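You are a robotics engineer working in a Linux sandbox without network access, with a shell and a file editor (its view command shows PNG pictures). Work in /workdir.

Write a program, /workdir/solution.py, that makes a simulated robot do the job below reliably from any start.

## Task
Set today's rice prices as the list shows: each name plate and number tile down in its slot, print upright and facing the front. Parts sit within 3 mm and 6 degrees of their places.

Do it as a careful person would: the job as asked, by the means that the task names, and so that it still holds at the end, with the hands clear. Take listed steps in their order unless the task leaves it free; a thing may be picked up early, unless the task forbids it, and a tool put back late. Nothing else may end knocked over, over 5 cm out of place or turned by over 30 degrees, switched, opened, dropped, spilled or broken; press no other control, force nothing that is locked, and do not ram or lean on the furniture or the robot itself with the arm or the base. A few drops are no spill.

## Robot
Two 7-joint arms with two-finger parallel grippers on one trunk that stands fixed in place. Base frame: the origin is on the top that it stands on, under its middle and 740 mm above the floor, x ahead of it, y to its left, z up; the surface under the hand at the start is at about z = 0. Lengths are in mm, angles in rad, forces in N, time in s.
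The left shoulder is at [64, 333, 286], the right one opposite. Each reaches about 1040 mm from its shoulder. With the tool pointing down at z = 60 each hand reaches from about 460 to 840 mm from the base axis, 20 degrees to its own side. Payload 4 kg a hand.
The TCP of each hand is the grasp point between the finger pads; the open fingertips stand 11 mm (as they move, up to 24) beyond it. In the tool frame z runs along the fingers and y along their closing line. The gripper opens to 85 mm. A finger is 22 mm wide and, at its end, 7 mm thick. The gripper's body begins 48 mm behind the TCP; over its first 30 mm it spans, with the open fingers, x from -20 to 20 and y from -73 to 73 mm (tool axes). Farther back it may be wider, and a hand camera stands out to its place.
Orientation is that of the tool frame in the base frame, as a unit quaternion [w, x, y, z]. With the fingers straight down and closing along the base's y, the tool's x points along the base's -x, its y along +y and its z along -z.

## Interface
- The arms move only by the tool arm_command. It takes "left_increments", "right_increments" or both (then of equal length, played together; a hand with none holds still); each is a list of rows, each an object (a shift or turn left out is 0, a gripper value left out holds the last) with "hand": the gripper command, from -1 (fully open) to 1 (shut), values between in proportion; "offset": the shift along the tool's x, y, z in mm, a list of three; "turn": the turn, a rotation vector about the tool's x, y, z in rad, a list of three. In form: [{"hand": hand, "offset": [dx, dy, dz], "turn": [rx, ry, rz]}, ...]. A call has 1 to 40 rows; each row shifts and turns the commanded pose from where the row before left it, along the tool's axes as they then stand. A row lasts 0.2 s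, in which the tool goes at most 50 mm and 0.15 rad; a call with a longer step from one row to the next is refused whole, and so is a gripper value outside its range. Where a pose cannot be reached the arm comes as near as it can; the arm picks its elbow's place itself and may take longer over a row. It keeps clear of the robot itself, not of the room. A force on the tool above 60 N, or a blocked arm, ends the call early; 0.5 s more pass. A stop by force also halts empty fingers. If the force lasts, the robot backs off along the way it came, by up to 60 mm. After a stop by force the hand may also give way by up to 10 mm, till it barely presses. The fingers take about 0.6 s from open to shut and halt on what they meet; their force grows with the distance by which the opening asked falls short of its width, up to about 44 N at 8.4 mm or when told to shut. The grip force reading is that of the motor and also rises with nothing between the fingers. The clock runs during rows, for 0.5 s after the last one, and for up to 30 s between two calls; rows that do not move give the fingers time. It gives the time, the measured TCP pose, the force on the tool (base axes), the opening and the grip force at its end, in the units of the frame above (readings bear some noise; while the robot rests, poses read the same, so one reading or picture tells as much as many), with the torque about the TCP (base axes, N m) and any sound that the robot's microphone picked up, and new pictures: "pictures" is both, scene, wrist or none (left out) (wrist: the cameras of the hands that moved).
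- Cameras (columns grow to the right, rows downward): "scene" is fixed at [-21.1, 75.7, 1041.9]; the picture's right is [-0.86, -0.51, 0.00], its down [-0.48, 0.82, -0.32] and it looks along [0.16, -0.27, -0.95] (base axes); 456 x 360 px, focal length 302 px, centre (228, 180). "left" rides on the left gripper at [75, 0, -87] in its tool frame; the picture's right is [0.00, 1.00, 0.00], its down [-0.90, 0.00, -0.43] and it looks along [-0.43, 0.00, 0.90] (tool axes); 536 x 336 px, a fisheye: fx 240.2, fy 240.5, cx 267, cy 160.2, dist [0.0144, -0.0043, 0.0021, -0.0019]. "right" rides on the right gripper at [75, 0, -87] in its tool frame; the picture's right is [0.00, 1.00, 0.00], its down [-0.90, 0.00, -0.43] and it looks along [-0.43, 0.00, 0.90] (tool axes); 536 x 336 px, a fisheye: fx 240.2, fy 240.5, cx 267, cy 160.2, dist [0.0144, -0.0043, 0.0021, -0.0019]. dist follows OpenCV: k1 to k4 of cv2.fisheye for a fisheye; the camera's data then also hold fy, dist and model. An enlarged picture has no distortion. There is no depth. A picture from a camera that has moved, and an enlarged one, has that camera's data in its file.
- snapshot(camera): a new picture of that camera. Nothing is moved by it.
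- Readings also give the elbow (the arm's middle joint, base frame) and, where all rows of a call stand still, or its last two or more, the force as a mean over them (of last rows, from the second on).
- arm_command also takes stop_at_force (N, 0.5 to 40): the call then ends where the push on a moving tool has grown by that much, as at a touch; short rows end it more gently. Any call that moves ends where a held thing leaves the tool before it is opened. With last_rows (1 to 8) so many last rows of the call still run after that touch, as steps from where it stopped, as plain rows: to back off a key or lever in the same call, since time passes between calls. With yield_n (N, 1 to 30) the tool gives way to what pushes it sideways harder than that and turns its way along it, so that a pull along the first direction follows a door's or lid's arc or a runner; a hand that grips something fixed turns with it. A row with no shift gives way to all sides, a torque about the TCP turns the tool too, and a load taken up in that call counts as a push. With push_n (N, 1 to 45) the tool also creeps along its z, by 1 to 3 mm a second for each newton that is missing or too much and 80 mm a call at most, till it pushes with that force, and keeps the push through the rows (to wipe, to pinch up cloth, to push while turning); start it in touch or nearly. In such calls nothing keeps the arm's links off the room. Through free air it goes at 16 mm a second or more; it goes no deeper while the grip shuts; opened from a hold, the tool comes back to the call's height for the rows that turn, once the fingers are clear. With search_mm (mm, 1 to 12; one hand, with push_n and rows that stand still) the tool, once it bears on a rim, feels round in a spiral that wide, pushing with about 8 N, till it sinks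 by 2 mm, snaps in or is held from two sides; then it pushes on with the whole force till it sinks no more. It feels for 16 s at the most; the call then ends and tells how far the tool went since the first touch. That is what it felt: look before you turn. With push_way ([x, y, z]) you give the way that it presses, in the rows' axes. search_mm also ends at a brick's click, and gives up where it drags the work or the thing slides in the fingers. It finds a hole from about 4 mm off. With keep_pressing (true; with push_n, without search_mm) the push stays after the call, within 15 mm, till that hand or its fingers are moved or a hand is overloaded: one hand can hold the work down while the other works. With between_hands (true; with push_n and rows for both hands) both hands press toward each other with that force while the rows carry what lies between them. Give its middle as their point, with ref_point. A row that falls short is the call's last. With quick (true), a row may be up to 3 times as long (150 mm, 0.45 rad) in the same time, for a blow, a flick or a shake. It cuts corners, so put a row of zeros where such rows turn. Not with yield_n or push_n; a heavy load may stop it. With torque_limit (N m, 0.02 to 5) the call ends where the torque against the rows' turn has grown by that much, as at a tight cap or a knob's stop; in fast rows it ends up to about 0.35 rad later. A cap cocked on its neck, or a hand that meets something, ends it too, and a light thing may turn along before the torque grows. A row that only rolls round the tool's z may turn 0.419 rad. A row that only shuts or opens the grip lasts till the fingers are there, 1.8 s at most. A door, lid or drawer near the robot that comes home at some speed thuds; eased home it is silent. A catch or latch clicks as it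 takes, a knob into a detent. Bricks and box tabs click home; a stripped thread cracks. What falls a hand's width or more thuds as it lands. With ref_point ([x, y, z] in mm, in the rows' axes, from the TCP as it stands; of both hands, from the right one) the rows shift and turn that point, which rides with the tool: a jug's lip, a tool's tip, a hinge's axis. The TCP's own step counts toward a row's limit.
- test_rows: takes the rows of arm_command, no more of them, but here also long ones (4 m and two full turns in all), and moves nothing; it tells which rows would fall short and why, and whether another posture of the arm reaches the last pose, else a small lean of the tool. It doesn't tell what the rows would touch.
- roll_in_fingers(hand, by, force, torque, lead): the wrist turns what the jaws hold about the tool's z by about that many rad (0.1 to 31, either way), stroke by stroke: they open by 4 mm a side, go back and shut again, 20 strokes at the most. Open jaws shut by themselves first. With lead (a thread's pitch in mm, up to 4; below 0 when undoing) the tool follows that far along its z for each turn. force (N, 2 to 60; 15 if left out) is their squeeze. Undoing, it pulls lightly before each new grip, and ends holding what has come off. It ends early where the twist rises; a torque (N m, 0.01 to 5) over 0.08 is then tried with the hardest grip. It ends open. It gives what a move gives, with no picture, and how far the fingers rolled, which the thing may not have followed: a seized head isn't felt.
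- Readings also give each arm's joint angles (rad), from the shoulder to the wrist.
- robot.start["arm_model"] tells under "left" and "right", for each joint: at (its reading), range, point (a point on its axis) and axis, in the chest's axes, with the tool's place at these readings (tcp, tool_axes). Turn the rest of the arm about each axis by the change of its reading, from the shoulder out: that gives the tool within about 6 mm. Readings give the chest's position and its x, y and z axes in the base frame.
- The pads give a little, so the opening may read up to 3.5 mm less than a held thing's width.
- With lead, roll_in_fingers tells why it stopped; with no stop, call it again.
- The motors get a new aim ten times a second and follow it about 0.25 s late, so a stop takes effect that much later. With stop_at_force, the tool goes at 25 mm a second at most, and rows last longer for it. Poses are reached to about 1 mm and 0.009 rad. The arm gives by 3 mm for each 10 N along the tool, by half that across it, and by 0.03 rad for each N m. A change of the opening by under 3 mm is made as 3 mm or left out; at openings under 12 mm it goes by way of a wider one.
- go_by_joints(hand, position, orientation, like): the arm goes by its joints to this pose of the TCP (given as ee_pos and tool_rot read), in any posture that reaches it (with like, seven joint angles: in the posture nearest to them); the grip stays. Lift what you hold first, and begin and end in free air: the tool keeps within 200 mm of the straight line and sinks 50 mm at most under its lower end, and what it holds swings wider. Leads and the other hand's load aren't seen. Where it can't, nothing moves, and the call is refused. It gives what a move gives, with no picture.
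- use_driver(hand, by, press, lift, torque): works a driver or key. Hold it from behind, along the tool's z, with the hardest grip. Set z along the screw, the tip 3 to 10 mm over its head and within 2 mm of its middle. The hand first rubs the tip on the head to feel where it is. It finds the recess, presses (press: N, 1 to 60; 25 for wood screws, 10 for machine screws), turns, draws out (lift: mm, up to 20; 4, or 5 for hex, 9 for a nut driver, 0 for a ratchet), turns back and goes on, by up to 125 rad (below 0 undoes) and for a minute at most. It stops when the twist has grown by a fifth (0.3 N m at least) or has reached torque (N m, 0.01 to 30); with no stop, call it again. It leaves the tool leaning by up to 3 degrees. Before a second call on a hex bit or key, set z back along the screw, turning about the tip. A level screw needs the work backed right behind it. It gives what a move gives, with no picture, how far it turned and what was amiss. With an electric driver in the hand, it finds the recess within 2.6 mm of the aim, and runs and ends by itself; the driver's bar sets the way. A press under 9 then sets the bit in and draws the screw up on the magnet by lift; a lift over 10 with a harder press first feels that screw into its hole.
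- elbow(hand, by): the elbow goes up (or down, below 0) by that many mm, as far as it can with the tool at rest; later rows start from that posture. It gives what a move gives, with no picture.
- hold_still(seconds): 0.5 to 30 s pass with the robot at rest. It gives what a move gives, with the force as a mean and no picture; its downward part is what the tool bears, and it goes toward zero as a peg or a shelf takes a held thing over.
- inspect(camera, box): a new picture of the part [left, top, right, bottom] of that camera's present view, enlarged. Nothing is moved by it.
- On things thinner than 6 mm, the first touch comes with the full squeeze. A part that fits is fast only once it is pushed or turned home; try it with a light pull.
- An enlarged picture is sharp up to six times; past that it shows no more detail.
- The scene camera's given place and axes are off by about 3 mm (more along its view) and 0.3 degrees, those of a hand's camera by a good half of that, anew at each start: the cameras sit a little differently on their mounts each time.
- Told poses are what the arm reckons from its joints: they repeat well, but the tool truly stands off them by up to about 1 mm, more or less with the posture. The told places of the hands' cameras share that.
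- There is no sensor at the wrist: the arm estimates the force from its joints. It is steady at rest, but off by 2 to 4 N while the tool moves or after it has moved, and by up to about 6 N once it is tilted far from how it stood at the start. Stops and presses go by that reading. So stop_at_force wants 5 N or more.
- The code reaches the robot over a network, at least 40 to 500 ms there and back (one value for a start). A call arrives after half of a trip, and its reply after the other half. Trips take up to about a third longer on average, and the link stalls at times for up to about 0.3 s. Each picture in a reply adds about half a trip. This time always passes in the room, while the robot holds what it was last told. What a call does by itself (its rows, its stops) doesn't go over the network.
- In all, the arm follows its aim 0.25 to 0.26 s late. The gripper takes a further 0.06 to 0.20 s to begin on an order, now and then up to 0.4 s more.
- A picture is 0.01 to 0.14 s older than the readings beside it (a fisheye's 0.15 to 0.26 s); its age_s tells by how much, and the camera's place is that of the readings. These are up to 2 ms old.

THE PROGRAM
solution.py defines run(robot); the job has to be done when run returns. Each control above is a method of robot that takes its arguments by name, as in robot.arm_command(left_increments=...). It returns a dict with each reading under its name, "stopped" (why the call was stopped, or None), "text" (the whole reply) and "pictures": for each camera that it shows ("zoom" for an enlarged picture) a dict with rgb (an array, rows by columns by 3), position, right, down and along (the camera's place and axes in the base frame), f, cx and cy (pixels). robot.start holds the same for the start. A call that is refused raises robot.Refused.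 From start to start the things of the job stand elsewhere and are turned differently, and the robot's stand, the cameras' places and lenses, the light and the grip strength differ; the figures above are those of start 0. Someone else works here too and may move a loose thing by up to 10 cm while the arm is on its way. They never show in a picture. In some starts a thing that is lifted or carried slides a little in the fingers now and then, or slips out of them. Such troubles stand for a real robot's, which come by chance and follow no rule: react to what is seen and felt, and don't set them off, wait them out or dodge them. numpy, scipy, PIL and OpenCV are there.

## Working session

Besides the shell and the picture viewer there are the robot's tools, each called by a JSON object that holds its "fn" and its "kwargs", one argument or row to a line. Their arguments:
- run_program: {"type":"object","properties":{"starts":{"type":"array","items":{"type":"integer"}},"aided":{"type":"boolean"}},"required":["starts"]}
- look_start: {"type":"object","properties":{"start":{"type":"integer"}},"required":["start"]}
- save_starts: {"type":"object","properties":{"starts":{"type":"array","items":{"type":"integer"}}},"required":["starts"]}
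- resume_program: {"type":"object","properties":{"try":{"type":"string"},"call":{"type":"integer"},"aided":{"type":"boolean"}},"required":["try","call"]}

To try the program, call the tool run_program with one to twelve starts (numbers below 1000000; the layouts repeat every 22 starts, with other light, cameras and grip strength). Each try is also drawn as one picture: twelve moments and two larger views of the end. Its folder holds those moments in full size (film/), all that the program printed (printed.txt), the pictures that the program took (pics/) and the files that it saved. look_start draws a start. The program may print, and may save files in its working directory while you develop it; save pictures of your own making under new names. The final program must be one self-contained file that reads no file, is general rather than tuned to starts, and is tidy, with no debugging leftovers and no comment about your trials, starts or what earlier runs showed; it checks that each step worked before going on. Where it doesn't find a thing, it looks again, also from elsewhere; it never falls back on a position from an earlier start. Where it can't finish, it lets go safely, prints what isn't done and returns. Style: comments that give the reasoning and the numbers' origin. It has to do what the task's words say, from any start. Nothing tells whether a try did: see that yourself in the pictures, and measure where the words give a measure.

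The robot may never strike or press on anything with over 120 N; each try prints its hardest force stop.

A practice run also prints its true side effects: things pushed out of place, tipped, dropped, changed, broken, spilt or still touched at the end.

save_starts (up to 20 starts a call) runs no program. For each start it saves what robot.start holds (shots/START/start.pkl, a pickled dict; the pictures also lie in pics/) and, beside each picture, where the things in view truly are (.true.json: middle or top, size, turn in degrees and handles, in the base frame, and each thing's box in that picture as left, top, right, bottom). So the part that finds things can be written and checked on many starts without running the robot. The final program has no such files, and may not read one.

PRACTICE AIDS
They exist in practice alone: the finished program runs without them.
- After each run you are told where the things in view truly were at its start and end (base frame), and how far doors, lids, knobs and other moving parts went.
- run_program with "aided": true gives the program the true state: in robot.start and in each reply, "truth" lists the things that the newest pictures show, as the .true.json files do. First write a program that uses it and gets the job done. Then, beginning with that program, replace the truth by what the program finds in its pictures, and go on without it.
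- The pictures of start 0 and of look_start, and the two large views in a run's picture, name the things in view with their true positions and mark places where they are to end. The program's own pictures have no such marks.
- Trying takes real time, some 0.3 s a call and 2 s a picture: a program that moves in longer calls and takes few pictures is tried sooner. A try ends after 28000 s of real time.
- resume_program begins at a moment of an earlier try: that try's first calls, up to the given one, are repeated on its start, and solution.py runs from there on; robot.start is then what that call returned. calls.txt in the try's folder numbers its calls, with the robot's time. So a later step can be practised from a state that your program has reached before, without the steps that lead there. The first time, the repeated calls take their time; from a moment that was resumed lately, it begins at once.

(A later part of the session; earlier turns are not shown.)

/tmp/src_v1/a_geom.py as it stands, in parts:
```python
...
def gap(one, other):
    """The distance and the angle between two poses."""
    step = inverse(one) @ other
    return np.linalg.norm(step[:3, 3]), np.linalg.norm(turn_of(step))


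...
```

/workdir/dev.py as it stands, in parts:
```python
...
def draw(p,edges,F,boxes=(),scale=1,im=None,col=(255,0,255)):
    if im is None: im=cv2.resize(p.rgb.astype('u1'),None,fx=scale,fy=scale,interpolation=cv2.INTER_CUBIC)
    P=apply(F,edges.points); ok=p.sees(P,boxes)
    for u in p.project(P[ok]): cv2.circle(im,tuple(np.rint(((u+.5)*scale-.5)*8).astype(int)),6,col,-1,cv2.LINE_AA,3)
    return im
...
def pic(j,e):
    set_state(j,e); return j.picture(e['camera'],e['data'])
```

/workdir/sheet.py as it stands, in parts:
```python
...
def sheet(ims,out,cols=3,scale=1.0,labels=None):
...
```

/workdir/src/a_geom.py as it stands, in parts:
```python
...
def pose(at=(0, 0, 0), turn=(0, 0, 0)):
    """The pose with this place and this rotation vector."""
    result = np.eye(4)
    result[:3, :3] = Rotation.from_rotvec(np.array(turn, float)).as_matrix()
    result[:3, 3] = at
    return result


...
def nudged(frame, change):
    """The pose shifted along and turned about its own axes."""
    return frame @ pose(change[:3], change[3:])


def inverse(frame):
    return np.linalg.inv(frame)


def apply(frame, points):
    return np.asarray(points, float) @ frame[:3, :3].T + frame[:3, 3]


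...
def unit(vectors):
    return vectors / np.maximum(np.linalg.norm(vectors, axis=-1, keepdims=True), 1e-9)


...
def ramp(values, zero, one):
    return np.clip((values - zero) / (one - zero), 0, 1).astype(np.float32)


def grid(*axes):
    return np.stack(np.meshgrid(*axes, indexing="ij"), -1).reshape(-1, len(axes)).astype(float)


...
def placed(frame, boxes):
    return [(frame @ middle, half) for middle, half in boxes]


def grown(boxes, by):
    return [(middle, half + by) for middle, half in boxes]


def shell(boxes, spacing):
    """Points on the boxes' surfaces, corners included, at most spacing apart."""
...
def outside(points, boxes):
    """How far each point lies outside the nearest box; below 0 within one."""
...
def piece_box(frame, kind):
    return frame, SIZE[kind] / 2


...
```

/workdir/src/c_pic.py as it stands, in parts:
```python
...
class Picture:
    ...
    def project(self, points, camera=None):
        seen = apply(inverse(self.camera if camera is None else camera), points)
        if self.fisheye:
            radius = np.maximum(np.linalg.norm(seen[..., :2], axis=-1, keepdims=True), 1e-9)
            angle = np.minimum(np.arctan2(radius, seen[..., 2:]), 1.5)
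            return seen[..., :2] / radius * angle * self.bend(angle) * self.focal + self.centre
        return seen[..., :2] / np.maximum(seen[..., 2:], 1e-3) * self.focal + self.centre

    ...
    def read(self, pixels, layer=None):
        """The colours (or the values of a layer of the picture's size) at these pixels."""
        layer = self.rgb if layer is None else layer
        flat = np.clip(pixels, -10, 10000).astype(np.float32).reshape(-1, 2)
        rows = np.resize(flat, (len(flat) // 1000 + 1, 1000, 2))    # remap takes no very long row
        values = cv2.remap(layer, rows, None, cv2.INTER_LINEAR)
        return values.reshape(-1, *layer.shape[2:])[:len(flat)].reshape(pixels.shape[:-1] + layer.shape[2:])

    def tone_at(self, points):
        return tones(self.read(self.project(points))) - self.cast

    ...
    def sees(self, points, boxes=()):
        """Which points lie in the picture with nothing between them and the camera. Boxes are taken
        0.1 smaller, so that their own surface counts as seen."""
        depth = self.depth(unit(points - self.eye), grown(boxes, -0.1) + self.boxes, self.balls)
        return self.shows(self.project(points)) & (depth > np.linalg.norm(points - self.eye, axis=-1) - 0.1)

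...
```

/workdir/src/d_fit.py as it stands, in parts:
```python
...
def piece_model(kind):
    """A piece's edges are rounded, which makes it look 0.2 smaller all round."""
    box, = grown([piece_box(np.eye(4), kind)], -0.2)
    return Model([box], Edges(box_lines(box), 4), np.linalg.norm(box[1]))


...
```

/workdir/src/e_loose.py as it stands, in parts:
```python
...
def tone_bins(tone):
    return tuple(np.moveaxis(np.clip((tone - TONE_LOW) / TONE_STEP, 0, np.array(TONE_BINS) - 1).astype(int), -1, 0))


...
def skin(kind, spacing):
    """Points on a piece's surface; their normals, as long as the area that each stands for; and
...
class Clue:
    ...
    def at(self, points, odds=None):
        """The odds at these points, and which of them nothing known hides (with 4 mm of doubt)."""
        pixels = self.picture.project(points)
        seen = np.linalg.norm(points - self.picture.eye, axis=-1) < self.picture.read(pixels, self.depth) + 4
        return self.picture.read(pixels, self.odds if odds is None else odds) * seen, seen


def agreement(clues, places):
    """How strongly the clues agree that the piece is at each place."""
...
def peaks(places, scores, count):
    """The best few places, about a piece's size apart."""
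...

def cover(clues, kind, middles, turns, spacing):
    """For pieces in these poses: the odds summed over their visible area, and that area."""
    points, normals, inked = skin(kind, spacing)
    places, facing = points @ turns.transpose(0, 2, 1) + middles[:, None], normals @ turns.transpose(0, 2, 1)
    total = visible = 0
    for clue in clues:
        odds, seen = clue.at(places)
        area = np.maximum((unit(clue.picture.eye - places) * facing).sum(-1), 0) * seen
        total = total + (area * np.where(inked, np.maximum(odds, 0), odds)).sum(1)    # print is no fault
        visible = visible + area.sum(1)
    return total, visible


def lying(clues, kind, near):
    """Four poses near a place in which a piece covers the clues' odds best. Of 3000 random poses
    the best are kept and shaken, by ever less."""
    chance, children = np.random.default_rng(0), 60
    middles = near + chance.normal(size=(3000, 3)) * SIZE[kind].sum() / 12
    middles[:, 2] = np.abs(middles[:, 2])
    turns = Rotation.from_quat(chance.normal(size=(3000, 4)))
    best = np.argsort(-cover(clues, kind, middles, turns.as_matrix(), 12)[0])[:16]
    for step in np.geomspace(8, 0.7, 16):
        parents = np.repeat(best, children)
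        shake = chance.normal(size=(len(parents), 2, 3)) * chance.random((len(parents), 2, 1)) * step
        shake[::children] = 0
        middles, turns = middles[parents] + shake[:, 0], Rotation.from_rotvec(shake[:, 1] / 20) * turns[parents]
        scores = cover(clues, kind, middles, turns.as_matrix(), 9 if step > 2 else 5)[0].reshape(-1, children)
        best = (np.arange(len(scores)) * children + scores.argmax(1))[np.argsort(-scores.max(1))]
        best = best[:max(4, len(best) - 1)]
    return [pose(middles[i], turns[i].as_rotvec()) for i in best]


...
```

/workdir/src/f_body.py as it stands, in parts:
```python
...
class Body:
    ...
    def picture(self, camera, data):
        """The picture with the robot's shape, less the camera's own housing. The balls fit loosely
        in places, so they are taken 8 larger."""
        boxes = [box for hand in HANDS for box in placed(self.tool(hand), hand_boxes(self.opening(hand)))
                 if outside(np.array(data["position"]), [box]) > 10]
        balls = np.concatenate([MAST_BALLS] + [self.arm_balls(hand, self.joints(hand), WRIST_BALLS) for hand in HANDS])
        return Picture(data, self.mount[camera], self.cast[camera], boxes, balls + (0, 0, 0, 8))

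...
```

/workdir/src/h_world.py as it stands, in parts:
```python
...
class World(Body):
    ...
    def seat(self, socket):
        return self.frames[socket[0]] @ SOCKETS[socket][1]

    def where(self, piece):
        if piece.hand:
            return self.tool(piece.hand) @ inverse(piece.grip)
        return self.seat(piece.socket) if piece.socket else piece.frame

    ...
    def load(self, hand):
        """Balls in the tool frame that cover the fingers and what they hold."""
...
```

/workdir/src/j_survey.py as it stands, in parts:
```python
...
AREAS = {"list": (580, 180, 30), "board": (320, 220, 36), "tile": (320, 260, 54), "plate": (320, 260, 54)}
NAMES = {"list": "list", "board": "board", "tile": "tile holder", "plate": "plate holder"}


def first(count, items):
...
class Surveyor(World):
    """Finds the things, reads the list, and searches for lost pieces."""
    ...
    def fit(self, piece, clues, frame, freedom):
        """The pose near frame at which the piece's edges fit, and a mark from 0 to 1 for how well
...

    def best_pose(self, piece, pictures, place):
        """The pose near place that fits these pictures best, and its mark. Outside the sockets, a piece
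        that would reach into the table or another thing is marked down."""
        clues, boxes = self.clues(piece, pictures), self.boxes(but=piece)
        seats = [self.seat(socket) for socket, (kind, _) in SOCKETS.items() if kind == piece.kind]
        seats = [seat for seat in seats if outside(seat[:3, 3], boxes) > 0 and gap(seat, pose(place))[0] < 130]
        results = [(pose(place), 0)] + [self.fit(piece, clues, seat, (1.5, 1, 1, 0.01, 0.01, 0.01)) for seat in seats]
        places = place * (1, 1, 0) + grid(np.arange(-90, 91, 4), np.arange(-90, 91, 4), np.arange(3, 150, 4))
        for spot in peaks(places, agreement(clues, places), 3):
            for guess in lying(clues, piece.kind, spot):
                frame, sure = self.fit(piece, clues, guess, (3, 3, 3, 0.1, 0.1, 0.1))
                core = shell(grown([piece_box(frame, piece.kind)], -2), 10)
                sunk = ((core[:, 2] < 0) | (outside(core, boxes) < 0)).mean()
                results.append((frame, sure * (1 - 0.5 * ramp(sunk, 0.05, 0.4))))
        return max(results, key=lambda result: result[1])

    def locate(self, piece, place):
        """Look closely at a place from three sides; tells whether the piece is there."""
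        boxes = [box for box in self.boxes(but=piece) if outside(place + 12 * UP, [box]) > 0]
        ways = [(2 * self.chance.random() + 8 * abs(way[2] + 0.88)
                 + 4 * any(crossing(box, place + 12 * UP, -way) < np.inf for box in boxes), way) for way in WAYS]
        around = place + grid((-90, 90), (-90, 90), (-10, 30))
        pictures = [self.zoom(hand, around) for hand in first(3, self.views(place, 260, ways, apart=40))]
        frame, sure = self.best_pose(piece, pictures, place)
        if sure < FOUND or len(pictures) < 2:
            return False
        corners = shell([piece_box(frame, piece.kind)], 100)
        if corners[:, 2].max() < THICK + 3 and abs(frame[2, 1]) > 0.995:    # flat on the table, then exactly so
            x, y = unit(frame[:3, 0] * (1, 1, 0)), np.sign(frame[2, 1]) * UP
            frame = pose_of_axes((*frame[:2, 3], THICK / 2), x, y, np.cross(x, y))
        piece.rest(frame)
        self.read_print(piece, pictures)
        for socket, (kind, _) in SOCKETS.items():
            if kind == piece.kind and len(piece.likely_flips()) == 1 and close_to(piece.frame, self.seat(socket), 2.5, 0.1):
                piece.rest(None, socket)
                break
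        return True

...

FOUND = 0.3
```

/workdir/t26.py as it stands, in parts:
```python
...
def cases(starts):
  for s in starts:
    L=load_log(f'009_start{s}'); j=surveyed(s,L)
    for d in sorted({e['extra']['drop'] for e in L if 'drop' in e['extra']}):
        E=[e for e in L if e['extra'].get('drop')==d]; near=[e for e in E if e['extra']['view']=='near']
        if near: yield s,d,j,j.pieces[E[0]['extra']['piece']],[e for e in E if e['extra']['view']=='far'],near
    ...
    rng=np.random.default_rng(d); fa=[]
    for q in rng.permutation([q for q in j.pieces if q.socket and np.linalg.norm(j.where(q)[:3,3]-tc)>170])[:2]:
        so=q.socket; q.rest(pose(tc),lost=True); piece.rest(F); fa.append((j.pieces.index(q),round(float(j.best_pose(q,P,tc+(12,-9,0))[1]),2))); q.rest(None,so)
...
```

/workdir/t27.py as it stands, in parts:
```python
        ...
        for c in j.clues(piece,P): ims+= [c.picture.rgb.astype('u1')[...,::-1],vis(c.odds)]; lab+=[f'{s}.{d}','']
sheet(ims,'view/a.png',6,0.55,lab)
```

```bash
cd /workdir && python3 - <<'E'
import re
p='src/j_survey.py'; s=open(p).read()
old=s[s.index("    def best_pose(self"):s.index("    def locate(self")]
new='''    def best_pose(self, piece, pictures, place):
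        """The pose near place that fits these pictures best, and its mark."""
        clues, boxes = self.clues(piece, pictures), self.boxes(but=piece)

        def loose(guess):    # one that would reach into the table or another thing is marked down
            frame, sure = self.fit(piece, clues, guess, (3, 3, 3, 0.1, 0.1, 0.1))
            core = shell(grown([piece_box(frame, piece.kind)], -2), 10)
            sunk = ((core[:, 2] < 0) | (outside(core, boxes) < 0)).mean()
            return frame, sure * (1 - 0.5 * ramp(sunk, 0.05, 0.4))

        def best(results):
            return max(results, key=lambda result: result[1])

        seats = [self.seat(socket) for socket, (kind, _) in SOCKETS.items() if kind == piece.kind]
        seats = [seat for seat in seats if outside(seat[:3, 3], boxes) > 0 and gap(seat, pose(place))[0] < 130]
        places = place * (1, 1, 0) + grid(np.arange(-90, 91, 4), np.arange(-90, 91, 4), np.arange(3, 150, 4))
        found = best([(pose(place), 0)] + [self.fit(piece, clues, seat, (1.5, 1, 1, 0.01, 0.01, 0.01)) for seat in seats]
                     + [loose(guess) for spot in peaks(places, agreement(clues, places), 3)
                        for guess in lying(clues, piece.kind, spot)])
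        # A shadow's edge may have been taken for the piece's own, so poses close by get their chance.
        for _ in range(3 if found[1] > FOUND / 2 else 0):
            shakes = self.chance.normal(size=(10, 6)) * (3, 3, 3, 0.05, 0.05, 0.05)
            found = best([found] + [loose(nudged(found[0], shake)) for shake in shakes])
        return found

'''
s=s.replace(old,new).replace("\n\nFOUND = 0.3\n","\n").replace('''"plate": "plate holder"}
''','''"plate": "plate holder"}
FOUND = 0.3    # a piece that is there is marked 0.4 to 0.8 by Surveyor.fit, and a chance likeness under 0.26
''')
open(p,'w').write(s.rstrip('\n')+'\n\n\n')
E
sed -i 's/for q in rng.permutation(\[q for q in j.pieces if q.socket and np.linalg.norm(j.where(q)\[:3,3\]-tc)>170\])\[:2\]/for q in rng.permutation([q for q in j.pieces if q.socket and np.linalg.norm(j.where(q)[:3,3]-tc)>170])[:1]/' t26.py
export OMP_NUM_THREADS=1 OPENBLAS_NUM_THREADS=1; (timeout 550 python3 t26.py 8 9 > /tmp/o8.txt 2>&1 &) ; timeout 550 python3 t26.py 13 14 > /tmp/o13.txt 2>&1; sleep 25; cat /tmp/o8.txt /tmp/o13.txt
```

```text
8 0 number seven n 3 sure 0.65 false [(2, 0.0)] err [-0.03 -0.12  0.48] tilt 89 90 against [ 0. 28. 21. 28.] 5.7s
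8 1 brown rice p n 3 sure 0.57 false [(11, 0.0)] err [ 0.   -0.54 -0.02] tilt 88 90 against [ 0. 54.  0. 54.] 10.3s
8 2 white rice p n 3 sure 0.86 false [(4, 0.0)] err [ 0.85  0.36 -0.67] tilt 81 81 against [ 0. 54. 42. 54.] 9.8s
8 3 number four  n 3 sure 0.68 false [(10, 0.0)] err [ 0.24 -0.53 -0.03] tilt 90 90 against [ 0. 54.  0. 54.] 6.5s
8 4 red rice pla n 3 sure 0.41 false [(6, 0.23)] err [ 0.46 -0.13 -0.19] tilt 0 0 against [ 0. 36. 14. 36.] 11.7s
8 5 number six t n 3 sure 0.52 false [(4, 0.0)] err [ 0.49 -0.4   0.27] tilt 89 90 against [ 0. 18. 14. 18.] 8.9s
8 6 sticky rice  n 3 sure 0.47 false [(7, 0.0)] err [  -2.72 -121.32  -35.53] tilt 86 0 against [23. 41. 23. 41.] 10.3s
8 7 number six t n 2 sure 0.62 false [] err [-0.29 -1.31 -1.03] tilt 89 90 against [ 0. 36. 28. 36.] 3.7s
9 0 number seven n 2 sure 0.59 false [(2, 0.0)] err [-0.03  0.12  0.14] tilt 72 109 against [ 0. 36. 28. 36.] 4.4s
9 1 number five  n 3 sure 0.62 false [(9, 0.0)] err [ 1.06  0.38 -0.13] tilt 89 90 against [ 0. 54.  0. 47.] 7.0s
9 2 white rice p n 3 sure 0.82 false [(3, 0.05)] err [ 0.73  0.8  -0.01] tilt 18 20 against [ 0. 18. 14. 18.] 12.4s
9 3 number four  n 3 sure 0.58 false [(3, 0.07)] err [ 0.15  0.17 -1.17] tilt 89 90 against [ 0. 47.  0. 54.] 9.7s
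9 4 number six t n 3 sure 0.55 false [(2, 0.0)] err [0.14 0.67 0.59] tilt 0 0 against [ 0. 18. 14. 18.] 6.4s
9 5 number eight n 3 sure 0.63 false [(2, 0.0)] err [ 0.47 -0.76 -0.63] tilt 89 90 against [ 0. 54. 42. 54.] 6.0s
9 6 number six t n 3 sure 0.35 false [(1, 0.02)] err [-3.34  0.16  0.  ] tilt 88 90 against [0. 2. 7. 2.] 10.3s
9 7 sticky rice  n 3 sure 0.73 false [(4, 0.0)] err [-0.1   0.25 -0.73] tilt 90 90 against [ 0. 54. 42. 54.] 7.6s
13 0 number seven n 3 sure 0.73 false [(6, 0.0)] err [-0.16 -0.52 -0.46] tilt 89 90 against [ 0. 54.  0. 54.] 8.1s
13 1 number four  n 3 sure 0.55 false [(9, 0.0)] err [-0.36 -0.36 -0.23] tilt 89 90 against [ 0. 36.  0. 36.] 7.5s
13 2 number two t n 3 sure 0.75 false [(2, 0.0)] err [-0.5  -0.34 -0.31] tilt 66 113 against [ 0. 54.  0. 54.] 7.0s
13 3 sticky rice  n 3 sure 0.69 false [(11, 0.0)] err [ 0.55 -0.41 -1.29] tilt 89 90 against [ 0. 54.  0. 54.] 8.8s
13 4 number six t n 3 sure 0.39 false [(2, 0.0)] err [-4.31  0.24  0.12] tilt 8 0 against [ 6. 16. 14. 16.] 7.0s
13 5 red rice pla n 3 sure 0.72 false [(3, 0.1)] err [0.28 0.03 0.03] tilt 1 0 against [ 0. 18. 14. 18.] 11.9s
14 0 red rice pla n 3 sure 0.69 false [(8, 0.0)] err [-0.4   0.26 -0.35] tilt 1 0 against [ 0. 25.  7. 25.] 7.6s
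14 1 white rice p n 3 sure 0.65 false [(9, 0.0)] err [-0.06 -0.05 -0.12] tilt 0 0 against [ 0. 36. 14. 36.] 8.9s
14 2 number four  n 3 sure 0.58 false [(5, 0.0)] err [-0.54 -0.27 -0.29] tilt 20 20 against [ 0. 18. 14. 18.] 7.7s
14 3 number six t n 3 sure 0.56 false [(9, 0.0)] err [-0.45  0.14  0.44] tilt 1 0 against [ 0. 36. 14. 36.] 7.5s
14 4 number two t n 3 sure 0.72 false [(3, 0.12)] err [-0.56  0.11  0.75] tilt 0 0 against [ 0. 36. 14. 36.] 9.4s
14 5 number six t n 3 sure 0.78 false [(3, 0.0)] err [ 0.01 -0.22 -0.46] tilt 89 90 against [ 0. 18.  0. 18.] 5.6s
14 6 number eight n 3 sure 0.71 false [(5, 0.0)] err [-0.06  0.04 -0.16] tilt 0 0 against [ 0. 18. 14. 18.] 6.6s
14 7 number seven n 3 sure 0.28 false [(1, 0.0)] err [ 0.37  0.26 -0.31] tilt 0 0 against [0. 0. 0. 0.] 9.4s
```

```bash
cd /workdir && cat > t28.py <<'E'
from t26 import *
want={(9,6),(13,4),(14,7),(8,6)}
ims=[];lab=[]
for s,d,j,piece,far,near in cases((8,9,13,14)):
    if (s,d) not in want: continue
    true=near[0]['extra']['true']; tc=np.array(true['centre'])
    P=[pic(j,e) for e in near]
    F,sure=j.best_pose(piece,P,tc+(12,-9,0)); M=piece_model(piece.kind)
    C=j.clues(piece,P)
    for p,c in zip(P,C):
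        a=p.project(tc).astype(int)
        for im in (draw(p,M.edges,F,placed(F,M.boxes))[...,::-1], np.repeat(((c.odds+1)*127).astype('u1')[...,None],3,2)):
            im=np.pad(im,((110,110),(110,110),(0,0))); ims.append(im[a[1]:a[1]+220,a[0]:a[0]+220]); lab.append(f"{s}.{d}")
    print(s,d,sure,true)
sheet(ims,'view/a.png',6,1.1,lab)
E
OMP_NUM_THREADS=1 python3 t28.py
```

```text
8 6 0.4722063082755318 {'name': 'sticky rice plate', 'centre': [163.0, 78.0, 48.0], 'size': [100.0, 7.0, 56.0], 'yaw': -102.0, 'tilt': 0, 'foot_top_z': [20.0, 76.0]}
9 6 0.3400633049923073 {'name': 'number six tile', 'centre': [248.0, -484.0, 40.0], 'size': [40.0, 7.0, 56.0], 'yaw': -7.0, 'tilt': 90, 'foot_top_z': [20.0, 60.0]}
13 4 0.3940977146234063 {'name': 'number six tile', 'centre': [250.0, 174.0, 74.0], 'size': [40.0, 7.0, 56.0], 'yaw': -96.0, 'tilt': 0, 'foot_top_z': [46.0, 102.0]}
14 7 0.2792329526761578 {'name': 'number seven tile', 'centre': [310.0, -394.0, 28.0], 'size': [40.0, 7.0, 56.0], 'yaw': -90.0, 'tilt': 0, 'foot_top_z': [0.0, 56.0]}
```

View /workdir/view/a.png

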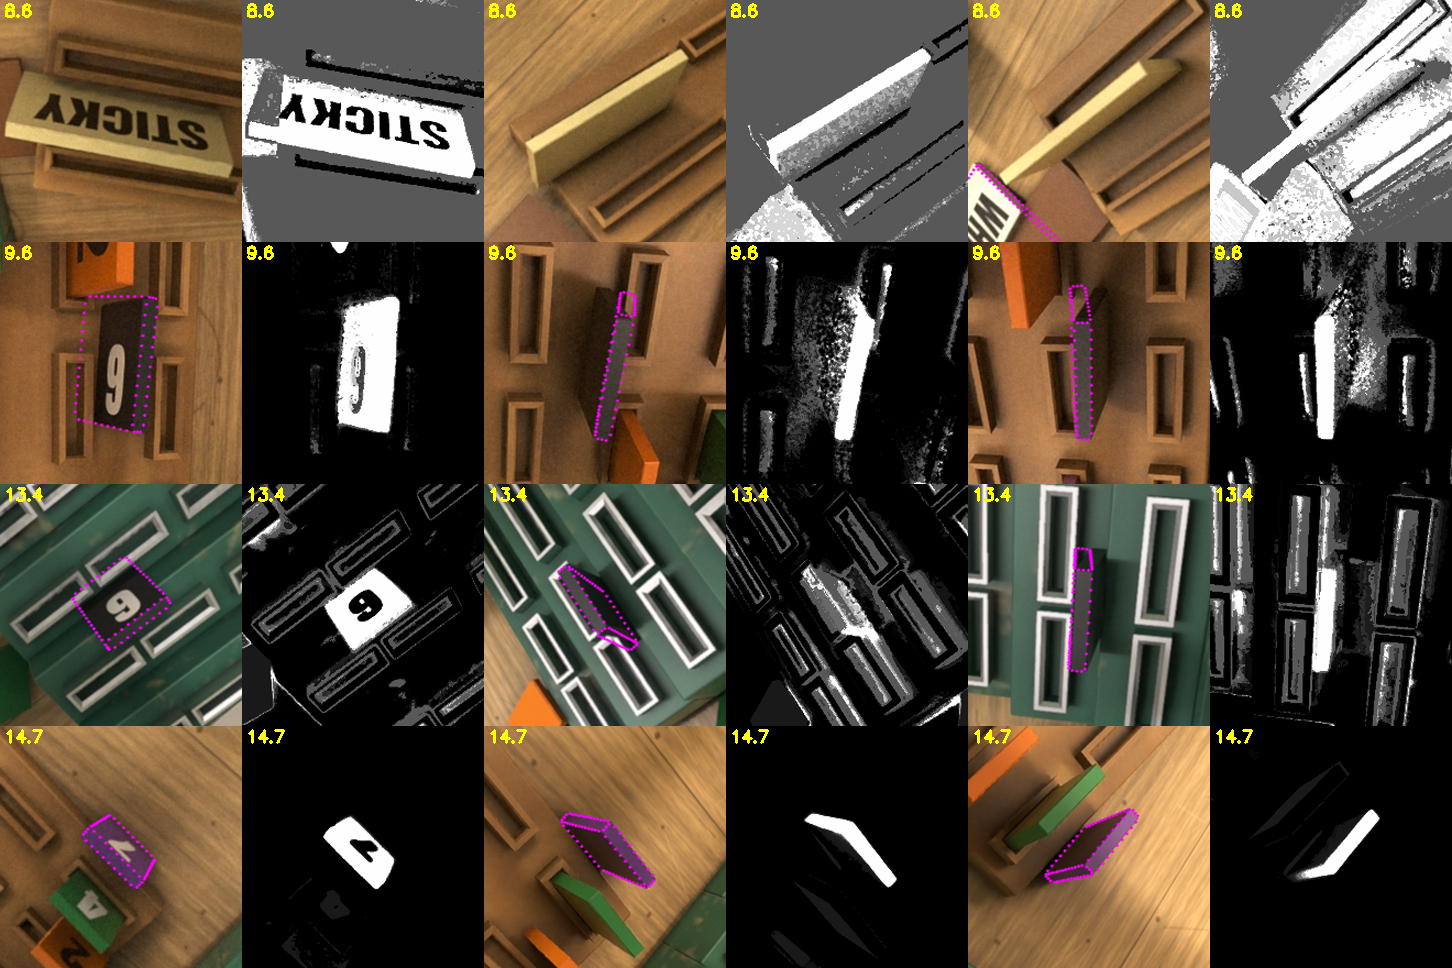

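```bash
cd /workdir && cat > t29.py <<'E'
from t26 import *
R={}
for f in ('8','13'):
    for r in pickle.load(open(f'/tmp/loose_{f}.pkl','rb')): R[r[0],r[1]]=r
def lin(tone):
    light, red, yellow = tone
    green = light - (red - yellow) / 3
    return (np.maximum(np.exp([green + red, green, green - yellow]) - 12, 1) / 255) ** 2.2
for s,d,j,piece,far,near in cases((8,9,13,14)):
    F=R[s,d][3]
    if np.linalg.norm(F[:3,3]-R[s,d][7])>6 or abs(F[2,1])>0.8: continue
    P=[pic(j,e) for e in near]
    for k,p in enumerate(P):
        t=unit(apply(inverse(F),p.eye))[1]
        if abs(t)<0.15: continue
        h=SIZE[piece.kind][0]/2-5
        pts=apply(F,grid([-h,h],[np.sign(t)*3.5],np.linspace(-10,22,8))); pts=pts[p.sees(pts,j.boxes(but=piece))]
        if len(pts)<4: continue
        T=np.median(p.tone_at(pts),axis=0); r=np.log(lin(T)/lin(piece.tone))
        print(s,d,near[0]['extra']['true']['name'][:12],k,f'{t:.2f}','tone',T,'top',piece.tone,'gain',round(np.exp(r[1]),2),'warm',np.array([r[0]-r[1],r[2]-r[1]]),f'dens {piece.density[tone_bins(T)]:.1e}')
E
OMP_NUM_THREADS=1 python3 t29.py
```

```text
8 4 red rice pla 0 -0.44 tone [4.02 0.98 0.43] top [4.35 1.1  0.27] gain 0.51 warm [-0.17 -0.65] dens 4.6e-04
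8 4 red rice pla 1 0.30 tone [3.93 0.62 0.49] top [4.35 1.1  0.27] gain 0.57 warm [-1.08 -0.81] dens 1.9e-06
8 4 red rice pla 2 0.16 tone [4.11 0.52 0.45] top [4.35 1.1  0.27] gain 1.03 warm [-1.4  -0.58] dens 2.4e-07
8 5 number six t 0 -0.45 tone [3.72 0.11 0.26] top [4.11 0.07 0.13] gain 0.37 warm [ 0.14 -0.49] dens 1.5e-03
8 5 number six t 1 0.22 tone [3.71 0.03 0.28] top [4.11 0.07 0.13] gain 0.39 warm [-0.09 -0.55] dens 1.2e-03
8 5 number six t 2 0.25 tone [3.86 0.03 0.26] top [4.11 0.07 0.13] gain 0.58 warm [-0.08 -0.43] dens 1.2e-03
9 2 white rice p 0 -0.54 tone [5.31 0.09 0.17] top [5.21 0.08 0.21] gain 1.24 warm [0.02 0.1 ] dens 2.6e-03
9 4 number six t 0 -0.46 tone [3.84 0.03 0.14] top [4.05 0.07 0.14] gain 0.56 warm [-0.1  -0.04] dens 3.2e-03
9 4 number six t 1 0.25 tone [4.   0.07 0.19] top [4.05 0.07 0.14] gain 0.91 warm [ 0.01 -0.16] dens 2.9e-03
9 4 number six t 2 0.21 tone [4.04 0.06 0.22] top [4.05 0.07 0.14] gain 1.05 warm [-0.02 -0.23] dens 2.0e-03
9 6 number six t 0 -0.63 tone [3.7  0.19 0.27] top [4.08 0.06 0.16] gain 0.32 warm [ 0.4  -0.45] dens 1.5e-03
9 8 red rice pla 0 -0.81 tone [4.42 1.27 0.3 ] top [4.36 1.07 0.26] gain 1.01 warm [ 0.47 -0.11] dens 3.9e-04
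9 8 red rice pla 1 -0.21 tone [4.66 1.04 0.32] top [4.36 1.07 0.26] gain 2.37 warm [-0.17 -0.09] dens 9.6e-04
9 8 red rice pla 2 -0.21 tone [4.56 1.06 0.27] top [4.36 1.07 0.26] gain 1.72 warm [-0.1   0.03] dens 1.8e-03
9 9 brown rice p 0 -0.54 tone [4.27 0.45 0.58] top [4.49 0.43 0.5 ] gain 0.6 warm [ 0.07 -0.32] dens 1.8e-03
13 4 number six t 0 -0.56 tone [3.85 0.05 0.13] top [4.05 0.04 0.14] gain 0.56 warm [0.03 0.01] dens 3.3e-03
13 4 number six t 1 0.16 tone [ 3.73 -0.11  0.21] top [4.05 0.04 0.14] gain 0.49 warm [-0.45 -0.23] dens 5.0e-04
13 5 red rice pla 0 -0.47 tone [4.3  1.11 0.25] top [4.41 1.06 0.26] gain 0.71 warm [ 0.18 -0.01] dens 1.5e-03
13 5 red rice pla 1 0.25 tone [3.81 0.65 0.27] top [4.41 1.06 0.26] gain 0.26 warm [-0.78 -0.18] dens 2.0e-04
13 5 red rice pla 2 0.17 tone [4.05 0.49 0.28] top [4.41 1.06 0.26] gain 0.64 warm [-1.33 -0.09] dens 6.8e-06
14 0 red rice pla 0 -0.42 tone [3.59 0.96 0.46] top [4.33 1.04 0.24] gain 0.14 warm [ 0.2  -1.32] dens 2.1e-04
14 0 red rice pla 2 0.36 tone [4.   0.92 0.48] top [4.33 1.04 0.24] gain 0.54 warm [-0.2  -0.88] dens 1.7e-04
14 1 white rice p 0 -0.45 tone [5.18 0.08 0.18] top [5.31 0.07 0.18] gain 0.73 warm [0.03 0.  ] dens 3.7e-03
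14 1 white rice p 1 0.18 tone [4.77 0.09 0.28] top [5.31 0.07 0.18] gain 0.29 warm [ 0.07 -0.25] dens 1.9e-03
14 1 white rice p 2 0.27 tone [4.75 0.09 0.27] top [5.31 0.07 0.18] gain 0.28 warm [ 0.06 -0.23] dens 1.9e-03
14 2 number four  0 -0.65 tone [ 4.27 -0.74  0.69] top [ 4.5  -0.68  0.67] gain 0.62 warm [-0.24 -0.11] dens 1.6e-03
14 3 number six t 0 -0.45 tone [3.85 0.02 0.15] top [4.1  0.05 0.14] gain 0.51 warm [-0.06 -0.04] dens 3.3e-03
14 3 number six t 1 0.21 tone [ 4.04 -0.05  0.16] top [4.1  0.05 0.14] gain 0.95 warm [-0.27 -0.05] dens 2.2e-03
14 3 number six t 2 0.26 tone [ 3.95 -0.03  0.13] top [4.1  0.05 0.14] gain 0.71 warm [-0.21  0.02] dens 2.9e-03
14 4 number two t 0 -0.45 tone [3.74 0.63 1.37] top [4.73 0.64 1.05] gain 0.1 warm [ 0.15 -4.38] dens 6.0e-06
14 4 number two t 1 0.25 tone [4.2  0.62 0.91] top [4.73 0.64 1.05] gain 0.24 warm [0.03 0.02] dens 1.6e-03
14 4 number two t 2 0.21 tone [4.13 0.63 0.93] top [4.73 0.64 1.05] gain 0.2 warm [ 0.06 -0.14] dens 1.6e-03
14 6 number eight 0 -0.25 tone [ 4.48 -0.63  0.1 ] top [ 4.68 -0.87  0.13] gain 0.49 warm [0.57 0.08] dens 2.0e-03
14 6 number eight 1 0.20 tone [ 3.82 -0.5   0.22] top [ 4.68 -0.87  0.13] gain 0.09 warm [ 0.71 -0.31] dens 8.2e-04
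14 6 number eight 2 0.24 tone [ 3.79 -0.53  0.21] top [ 4.68 -0.87  0.13] gain 0.08 warm [ 0.59 -0.3 ] dens 1.1e-03
14 7 number seven 0 -0.25 tone [ 4.37  0.45 -0.32] top [ 4.77  0.51 -0.62] gain 0.47 warm [-0.09 -0.68] dens 6.7e-04
14 7 number seven 1 0.23 tone [3.86 0.31 0.25] top [ 4.77  0.51 -0.62] gain 0.22 warm [-0.37 -2.32] dens 6.2e-10
14 7 number seven 2 0.23 tone [3.86 0.33 0.23] top [ 4.77  0.51 -0.62] gain 0.21 warm [-0.34 -2.27] dens 6.2e-10
```

```bash
cd /workdir && python3 - <<'E'
p='src/e_loose.py'; s=open(p).read()
old=s[s.index("def cover(clues"):s.index("def lying(")]
new='''def cover(clues, kind, middles, turns, spacing):
    """For pieces in these poses: the odds summed over their visible area, and that area. Print is
    no fault, nor is any colour on a face seen so aslant that it mirrors its surroundings."""
    points, normals, inked = skin(kind, spacing)
    places, facing = points @ turns.transpose(0, 2, 1) + middles[:, None], normals @ turns.transpose(0, 2, 1)
    total = visible = 0
    for clue in clues:
        odds, seen = clue.at(places)
        area = np.maximum((unit(clue.picture.eye - places) * facing).sum(-1), 0) * seen
        matt = ramp(area / np.linalg.norm(normals, axis=1), 0.25, 0.45)
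        total = total + (area * np.where(odds > 0, odds, odds * matt * ~inked)).sum(1)
        visible = visible + (area * np.maximum(matt, odds)).sum(1)
    return total, visible


'''
s=s.replace(old,new); open(p,'w').write(s)
E
export OMP_NUM_THREADS=1 OPENBLAS_NUM_THREADS=1; (timeout 550 python3 t26.py 8 9 > /tmp/o8.txt 2>&1 &) ; timeout 550 python3 t26.py 13 14 > /tmp/o13.txt 2>&1; sleep 25; cat /tmp/o8.txt /tmp/o13.txt | cut -c1-150
```

```text
8 0 number seven n 3 sure 0.65 false [(2, 0.0)] err [ 0.   -0.15  0.58] tilt 89 90 against [ 0. 28. 21. 28.] 6.6s
8 1 brown rice p n 3 sure 0.57 false [(11, 0.01)] err [ 0.   -0.54 -0.02] tilt 88 90 against [ 0. 54.  0. 54.] 11.0s
8 2 white rice p n 3 sure 0.87 false [(4, 0.03)] err [ 0.85  0.37 -0.7 ] tilt 81 81 against [ 0. 54. 42. 54.] 10.5s
8 3 number four  n 3 sure 0.71 false [(10, 0.0)] err [ 0.34 -0.53 -0.11] tilt 90 90 against [ 0. 54.  0. 54.] 7.0s
8 4 red rice pla n 3 sure 0.62 false [(6, 0.25)] err [ 0.46 -0.13 -0.19] tilt 0 0 against [ 0. 36. 14. 36.] 12.9s
8 5 number six t n 3 sure 0.52 false [(4, 0.0)] err [ 0.49 -0.39  0.24] tilt 89 90 against [ 0. 18. 14. 18.] 9.8s
8 6 sticky rice  n 3 sure 0.45 false [(7, 0.0)] err [  -2.7  -128.91  -39.91] tilt 89 0 against [25. 32. 25. 32.] 10.9s
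8 7 number six t n 2 sure 0.62 false [] err [-0.16 -1.14 -0.72] tilt 88 90 against [ 0. 36. 28. 36.] 3.9s
9 0 number seven n 2 sure 0.59 false [(2, 0.0)] err [-0.02  0.12  0.15] tilt 72 109 against [ 0. 36. 28. 36.] 4.7s
9 1 number five  n 3 sure 0.63 false [(9, 0.0)] err [ 1.05  0.38 -0.15] tilt 89 90 against [ 0. 54.  0. 47.] 7.3s
9 2 white rice p n 3 sure 0.84 false [(3, 0.05)] err [ 0.27  0.86 -0.02] tilt 19 20 against [ 0. 18. 14. 18.] 13.6s
9 3 number four  n 3 sure 0.62 false [(3, 0.06)] err [ 0.15  0.19 -1.18] tilt 89 90 against [ 0. 54.  0. 47.] 11.2s
9 4 number six t n 3 sure 0.55 false [(2, 0.0)] err [0.14 0.67 0.58] tilt 0 0 against [ 0. 18. 14. 18.] 7.1s
9 5 number eight n 3 sure 0.67 false [(2, 0.0)] err [ 0.47 -0.75 -0.62] tilt 89 90 against [ 0. 54. 42. 54.] 6.4s
9 6 number six t n 3 sure 0.51 false [(1, 0.05)] err [ 0.84 -0.55 -0.34] tilt 89 90 against [ 0. 36. 14. 36.] 10.6s
9 7 sticky rice  n 3 sure 0.74 false [(4, 0.0)] err [-0.11  0.13 -0.62] tilt 90 90 against [ 0. 54. 42. 54.] 8.3s
13 0 number seven n 3 sure 0.74 false [(6, 0.0)] err [-0.21 -0.51 -0.45] tilt 89 90 against [ 0. 54.  0. 54.] 8.7s
13 1 number four  n 3 sure 0.55 false [(9, 0.0)] err [-0.37 -0.38 -0.18] tilt 89 90 against [ 0. 36.  0. 36.] 8.1s
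13 2 number two t n 3 sure 0.75 false [(2, 0.0)] err [-0.5  -0.34 -0.31] tilt 66 113 against [ 0. 54.  0. 54.] 7.1s
13 3 sticky rice  n 3 sure 0.71 false [(11, 0.0)] err [ 0.55 -0.41 -1.29] tilt 89 90 against [ 0. 54.  0. 54.] 9.2s
13 4 number six t n 3 sure 0.55 false [(2, 0.0)] err [-0.03  0.26  0.  ] tilt 1 0 against [ 0. 36. 14. 29.] 7.5s
13 5 red rice pla n 3 sure 0.80 false [(3, 0.14)] err [-0.13  0.1  -0.03] tilt 2 0 against [ 0. 18. 14. 18.] 12.5s
14 0 red rice pla n 3 sure 0.72 false [(8, 0.0)] err [-0.34  0.29 -0.33] tilt 0 0 against [ 0. 25.  7. 25.] 8.8s
14 1 white rice p n 3 sure 0.18 false [(9, 0.0)] err [  6.42   0.62 -27.25] tilt 37 0 against [ 0.  0.  0. 14.] 9.5s
14 2 number four  n 3 sure 0.63 false [(5, 0.0)] err [-0.54 -0.27 -0.29] tilt 20 20 against [ 0. 18. 14. 18.] 8.0s
14 3 number six t n 3 sure 0.58 false [(9, 0.0)] err [-0.44  0.14  0.45] tilt 1 0 against [ 0. 36. 14. 36.] 8.1s
14 4 number two t n 3 sure 0.72 false [(3, 0.14)] err [-0.55  0.09  0.75] tilt 0 0 against [ 0. 36. 14. 36.] 10.4s
14 5 number six t n 3 sure 0.79 false [(3, 0.0)] err [ 0.   -0.22 -0.39] tilt 89 90 against [ 0. 18.  0. 18.] 6.2s
14 6 number eight n 3 sure 0.77 false [(5, 0.0)] err [-0.06  0.04 -0.16] tilt 0 0 against [ 0. 18. 14. 18.] 7.8s
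14 7 number seven n 3 sure 0.66 false [(1, 0.08)] err [ 0.37  0.26 -0.31] tilt 0 0 against [0. 0. 0. 0.] 10.4s
```

```bash
cd /workdir && sed -i 's/^want=.*/want={(14,1),(8,6)}/' t28.py && cat >> t28.py <<'E'
E
sed -i 's/    print(s,d,sure,true)/    print(s,d,sure,true); print([ (so,round(j.fit(piece,C,j.seat(so),(1.5,1,1,.01,.01,.01))[1],2)) for so,(k,_) in SOCKETS.items() if k==piece.kind and gap(j.seat(so),pose(tc))[0]<20]); G=pose(tc,(0,0,np.radians(true["yaw"]))); print("true fit",j.fit(piece,C,G,(3,3,3,.1,.1,.1))[1],[np.array(cover([c],piece.kind,G[None,:3,3],G[None,:3,:3],4)).ravel() for c in C]); places=tc*(1,1,0)+grid(np.arange(-90, 91, 4), np.arange(-90, 91, 4), np.arange(3, 150, 4)); print(np.array(peaks(places,agreement(C,places),3))-tc)/' t28.py; OMP_NUM_THREADS=1 python3 t28.py
```

```text
8 6 0.4879465288048643 {'name': 'sticky rice plate', 'centre': [163.0, 78.0, 48.0], 'size': [100.0, 7.0, 56.0], 'yaw': -102.0, 'tilt': 0, 'foot_top_z': [20.0, 76.0]}
[]
true fit 0.678105501831355 [array([1999.91, 2900.07]), array([ 884.46, 1126.01]), array([837.57, 837.66])]
[[ 34. -90. -45.]
 [ 10. -90.  -1.]
 [  6.  42.  19.]]
14 1 0.18357611449752528 {'name': 'white rice plate', 'centre': [353.0, -115.0, 122.0], 'size': [100.0, 7.0, 56.0], 'yaw': -83.0, 'tilt': 0, 'foot_top_z': [94.0, 150.0]}
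[(('board', 9), np.float64(0.09))]
true fit 0.660694590905103 [array([1089.35, 2988.24]), array([1457.65, 1457.65]), array([1217.25, 1835.58])]
[[  -6.   22.  -19.]
 [  -2.  -26.  -15.]
 [  46.   34. -119.]]
```

View /workdir/view/a.png

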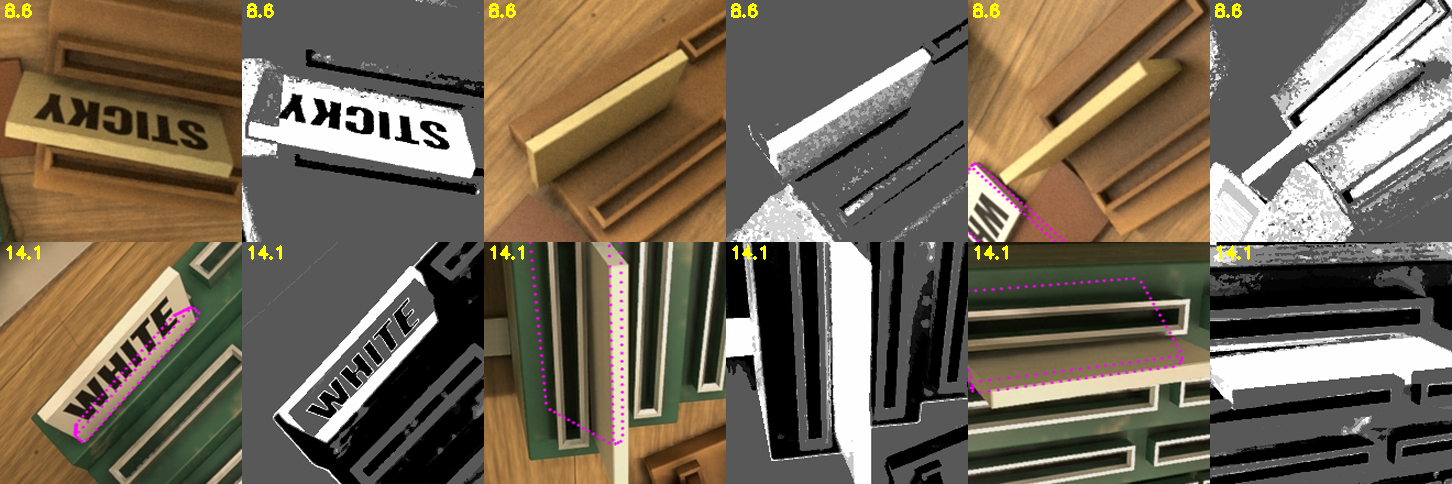

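```bash
cd /workdir && python3 - <<'E'
p='src/e_loose.py'; s=open(p).read()
old=s[s.index("def lying("):s.index("    for step in np.geomspace(8, 0.7, 16):")]
new='''def lying(clues, kind, near):
    """Four poses near a place in which a piece covers the clues' odds best. Of 8000 random poses,
    most of them flat or on edge, the best are kept and shaken, by ever less."""
    chance, children = np.random.default_rng(0), 60
    middles = near + chance.normal(size=(8000, 3)) * SIZE[kind].sum() / 9
    middles[:, 2] = np.abs(middles[:, 2])
    resting = chance.random((6000, 3)) * (np.pi, 0, 0) + np.tile([(0, 0, 0), (0, 1, 0), (0, 0, 1)], (2000, 1)) * np.pi / 2
    turns = Rotation.from_quat(np.r_[Rotation.from_euler("ZYX", resting).as_quat(), chance.normal(size=(2000, 4))])
    best = np.argsort(-cover(clues, kind, middles, turns.as_matrix(), 12)[0])[:16]
'''
s=s.replace(old,new); open(p,'w').write(s)
E
export OMP_NUM_THREADS=1 OPENBLAS_NUM_THREADS=1; (timeout 570 python3 t26.py 8 9 > /tmp/o8.txt 2>&1 &) ; timeout 550 python3 t26.py 13 14 > /tmp/o13.txt 2>&1; sleep 30; cat /tmp/o8.txt /tmp/o13.txt | awk '{print}' | cut -c1-112
```

```text
8 0 number seven n 3 sure 0.65 false [(2, 0.0)] err [-0.01 -0.15  0.56] tilt 89 90 against [ 0. 28. 21. 28.] 6.8
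8 1 brown rice p n 3 sure 0.57 false [(11, 0.0)] err [ 0.   -0.54 -0.02] tilt 88 90 against [ 0. 54.  0. 54.] 11
8 2 white rice p n 3 sure 0.87 false [(4, 0.0)] err [ 0.85  0.36 -0.67] tilt 81 81 against [ 0. 54. 42. 54.] 11.
8 3 number four  n 3 sure 0.70 false [(10, 0.0)] err [ 0.24 -0.53 -0.03] tilt 90 90 against [ 0. 54.  0. 54.] 7.
8 4 red rice pla n 3 sure 0.62 false [(6, 0.27)] err [ 0.46 -0.13 -0.19] tilt 0 0 against [ 0. 36. 14. 36.] 13.5
8 5 number six t n 3 sure 0.52 false [(4, 0.0)] err [ 0.49 -0.39  0.24] tilt 89 90 against [ 0. 18. 14. 18.] 9.9
8 6 sticky rice  n 3 sure 0.47 false [(7, 0.0)] err [  -3.01 -123.05  -38.35] tilt 88 0 against [25. 37. 25. 37.
8 7 number six t n 2 sure 0.62 false [] err [-0.4  -1.28 -1.17] tilt 89 90 against [ 0. 36. 28. 36.] 4.1s
9 0 number seven n 2 sure 0.59 false [(2, 0.0)] err [0.01 0.16 0.25] tilt 72 109 against [ 0. 36. 28. 36.] 4.9s
9 1 number five  n 3 sure 0.63 false [(9, 0.0)] err [ 1.06  0.38 -0.13] tilt 89 90 against [ 0. 47.  0. 54.] 7.3
9 2 white rice p n 3 sure 0.16 false [(3, 0.04)] err [ 2.29  0.06 -4.72] tilt 79 20 against [31. 31. 36. 31.] 14
9 3 number four  n 3 sure 0.63 false [(3, 0.07)] err [ 0.13  0.12 -1.21] tilt 90 90 against [ 0. 47.  0. 54.] 11
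9 4 number six t n 3 sure 0.55 false [(2, 0.0)] err [0.14 0.67 0.59] tilt 0 0 against [ 0. 18. 14. 18.] 7.6s
9 5 number eight n 3 sure 0.67 false [(2, 0.0)] err [ 0.48 -0.75 -0.63] tilt 89 90 against [ 0. 54. 42. 54.] 6.9
9 6 number six t n 3 sure 0.51 false [(1, 0.03)] err [ 0.84 -0.56 -0.36] tilt 89 90 against [ 0. 36. 14. 36.] 11
9 7 sticky rice  n 3 sure 0.73 false [(4, 0.0)] err [-0.1   0.25 -0.73] tilt 90 90 against [ 0. 54. 42. 54.] 9.3
13 0 number seven n 3 sure 0.74 false [(6, 0.0)] err [-0.22 -0.51 -0.44] tilt 89 90 against [ 0. 54.  0. 54.] 9.
13 1 number four  n 3 sure 0.56 false [(9, 0.0)] err [-0.37 -0.38 -0.23] tilt 89 90 against [ 0. 36.  0. 36.] 8.
13 2 number two t n 3 sure 0.75 false [(2, 0.0)] err [-0.39 -0.35 -0.21] tilt 66 113 against [ 0. 54.  0. 54.] 7
13 3 sticky rice  n 3 sure 0.72 false [(11, 0.0)] err [ 0.54 -0.6  -1.23] tilt 89 90 against [ 0. 54.  0. 54.] 9
13 4 number six t n 3 sure 0.56 false [(2, 0.0)] err [-0.34  0.28 -0.18] tilt 0 0 against [ 0. 36. 14. 29.] 7.5s
13 5 red rice pla n 3 sure 0.80 false [(3, 0.12)] err [-0.13  0.11 -0.03] tilt 2 0 against [ 0. 18. 14. 18.] 14.
14 0 red rice pla n 3 sure 0.72 false [(8, 0.0)] err [ 0.08  0.47 -0.23] tilt 1 0 against [ 0. 25.  7. 25.] 8.8s
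14 1 white rice p n 3 sure 0.19 false [(9, 0.0)] err [  6.68  -0.26 -34.59] tilt 30 0 against [ 0.  0.  0. 13.] 
14 2 number four  n 3 sure 0.63 false [(5, 0.0)] err [-0.56 -0.24 -0.33] tilt 20 20 against [ 0. 18. 14. 18.] 8.
14 3 number six t n 3 sure 0.58 false [(9, 0.0)] err [-0.45  0.14  0.44] tilt 1 0 against [ 0. 36. 14. 36.] 8.1s
14 4 number two t n 3 sure 0.72 false [(3, 0.13)] err [-0.55  0.1   0.76] tilt 0 0 against [ 0. 36. 14. 36.] 10.
14 5 number six t n 3 sure 0.79 false [(3, 0.0)] err [ 0.   -0.22 -0.39] tilt 89 90 against [ 0. 18.  0. 18.] 6.
14 6 number eight n 3 sure 0.77 false [(5, 0.0)] err [-0.06  0.04 -0.16] tilt 0 0 against [ 0. 18. 14. 18.] 7.7s
14 7 number seven n 3 sure 0.66 false [(1, 0.06)] err [ 0.37  0.26 -0.31] tilt 0 0 against [0. 0. 0. 0.] 11.4s
```

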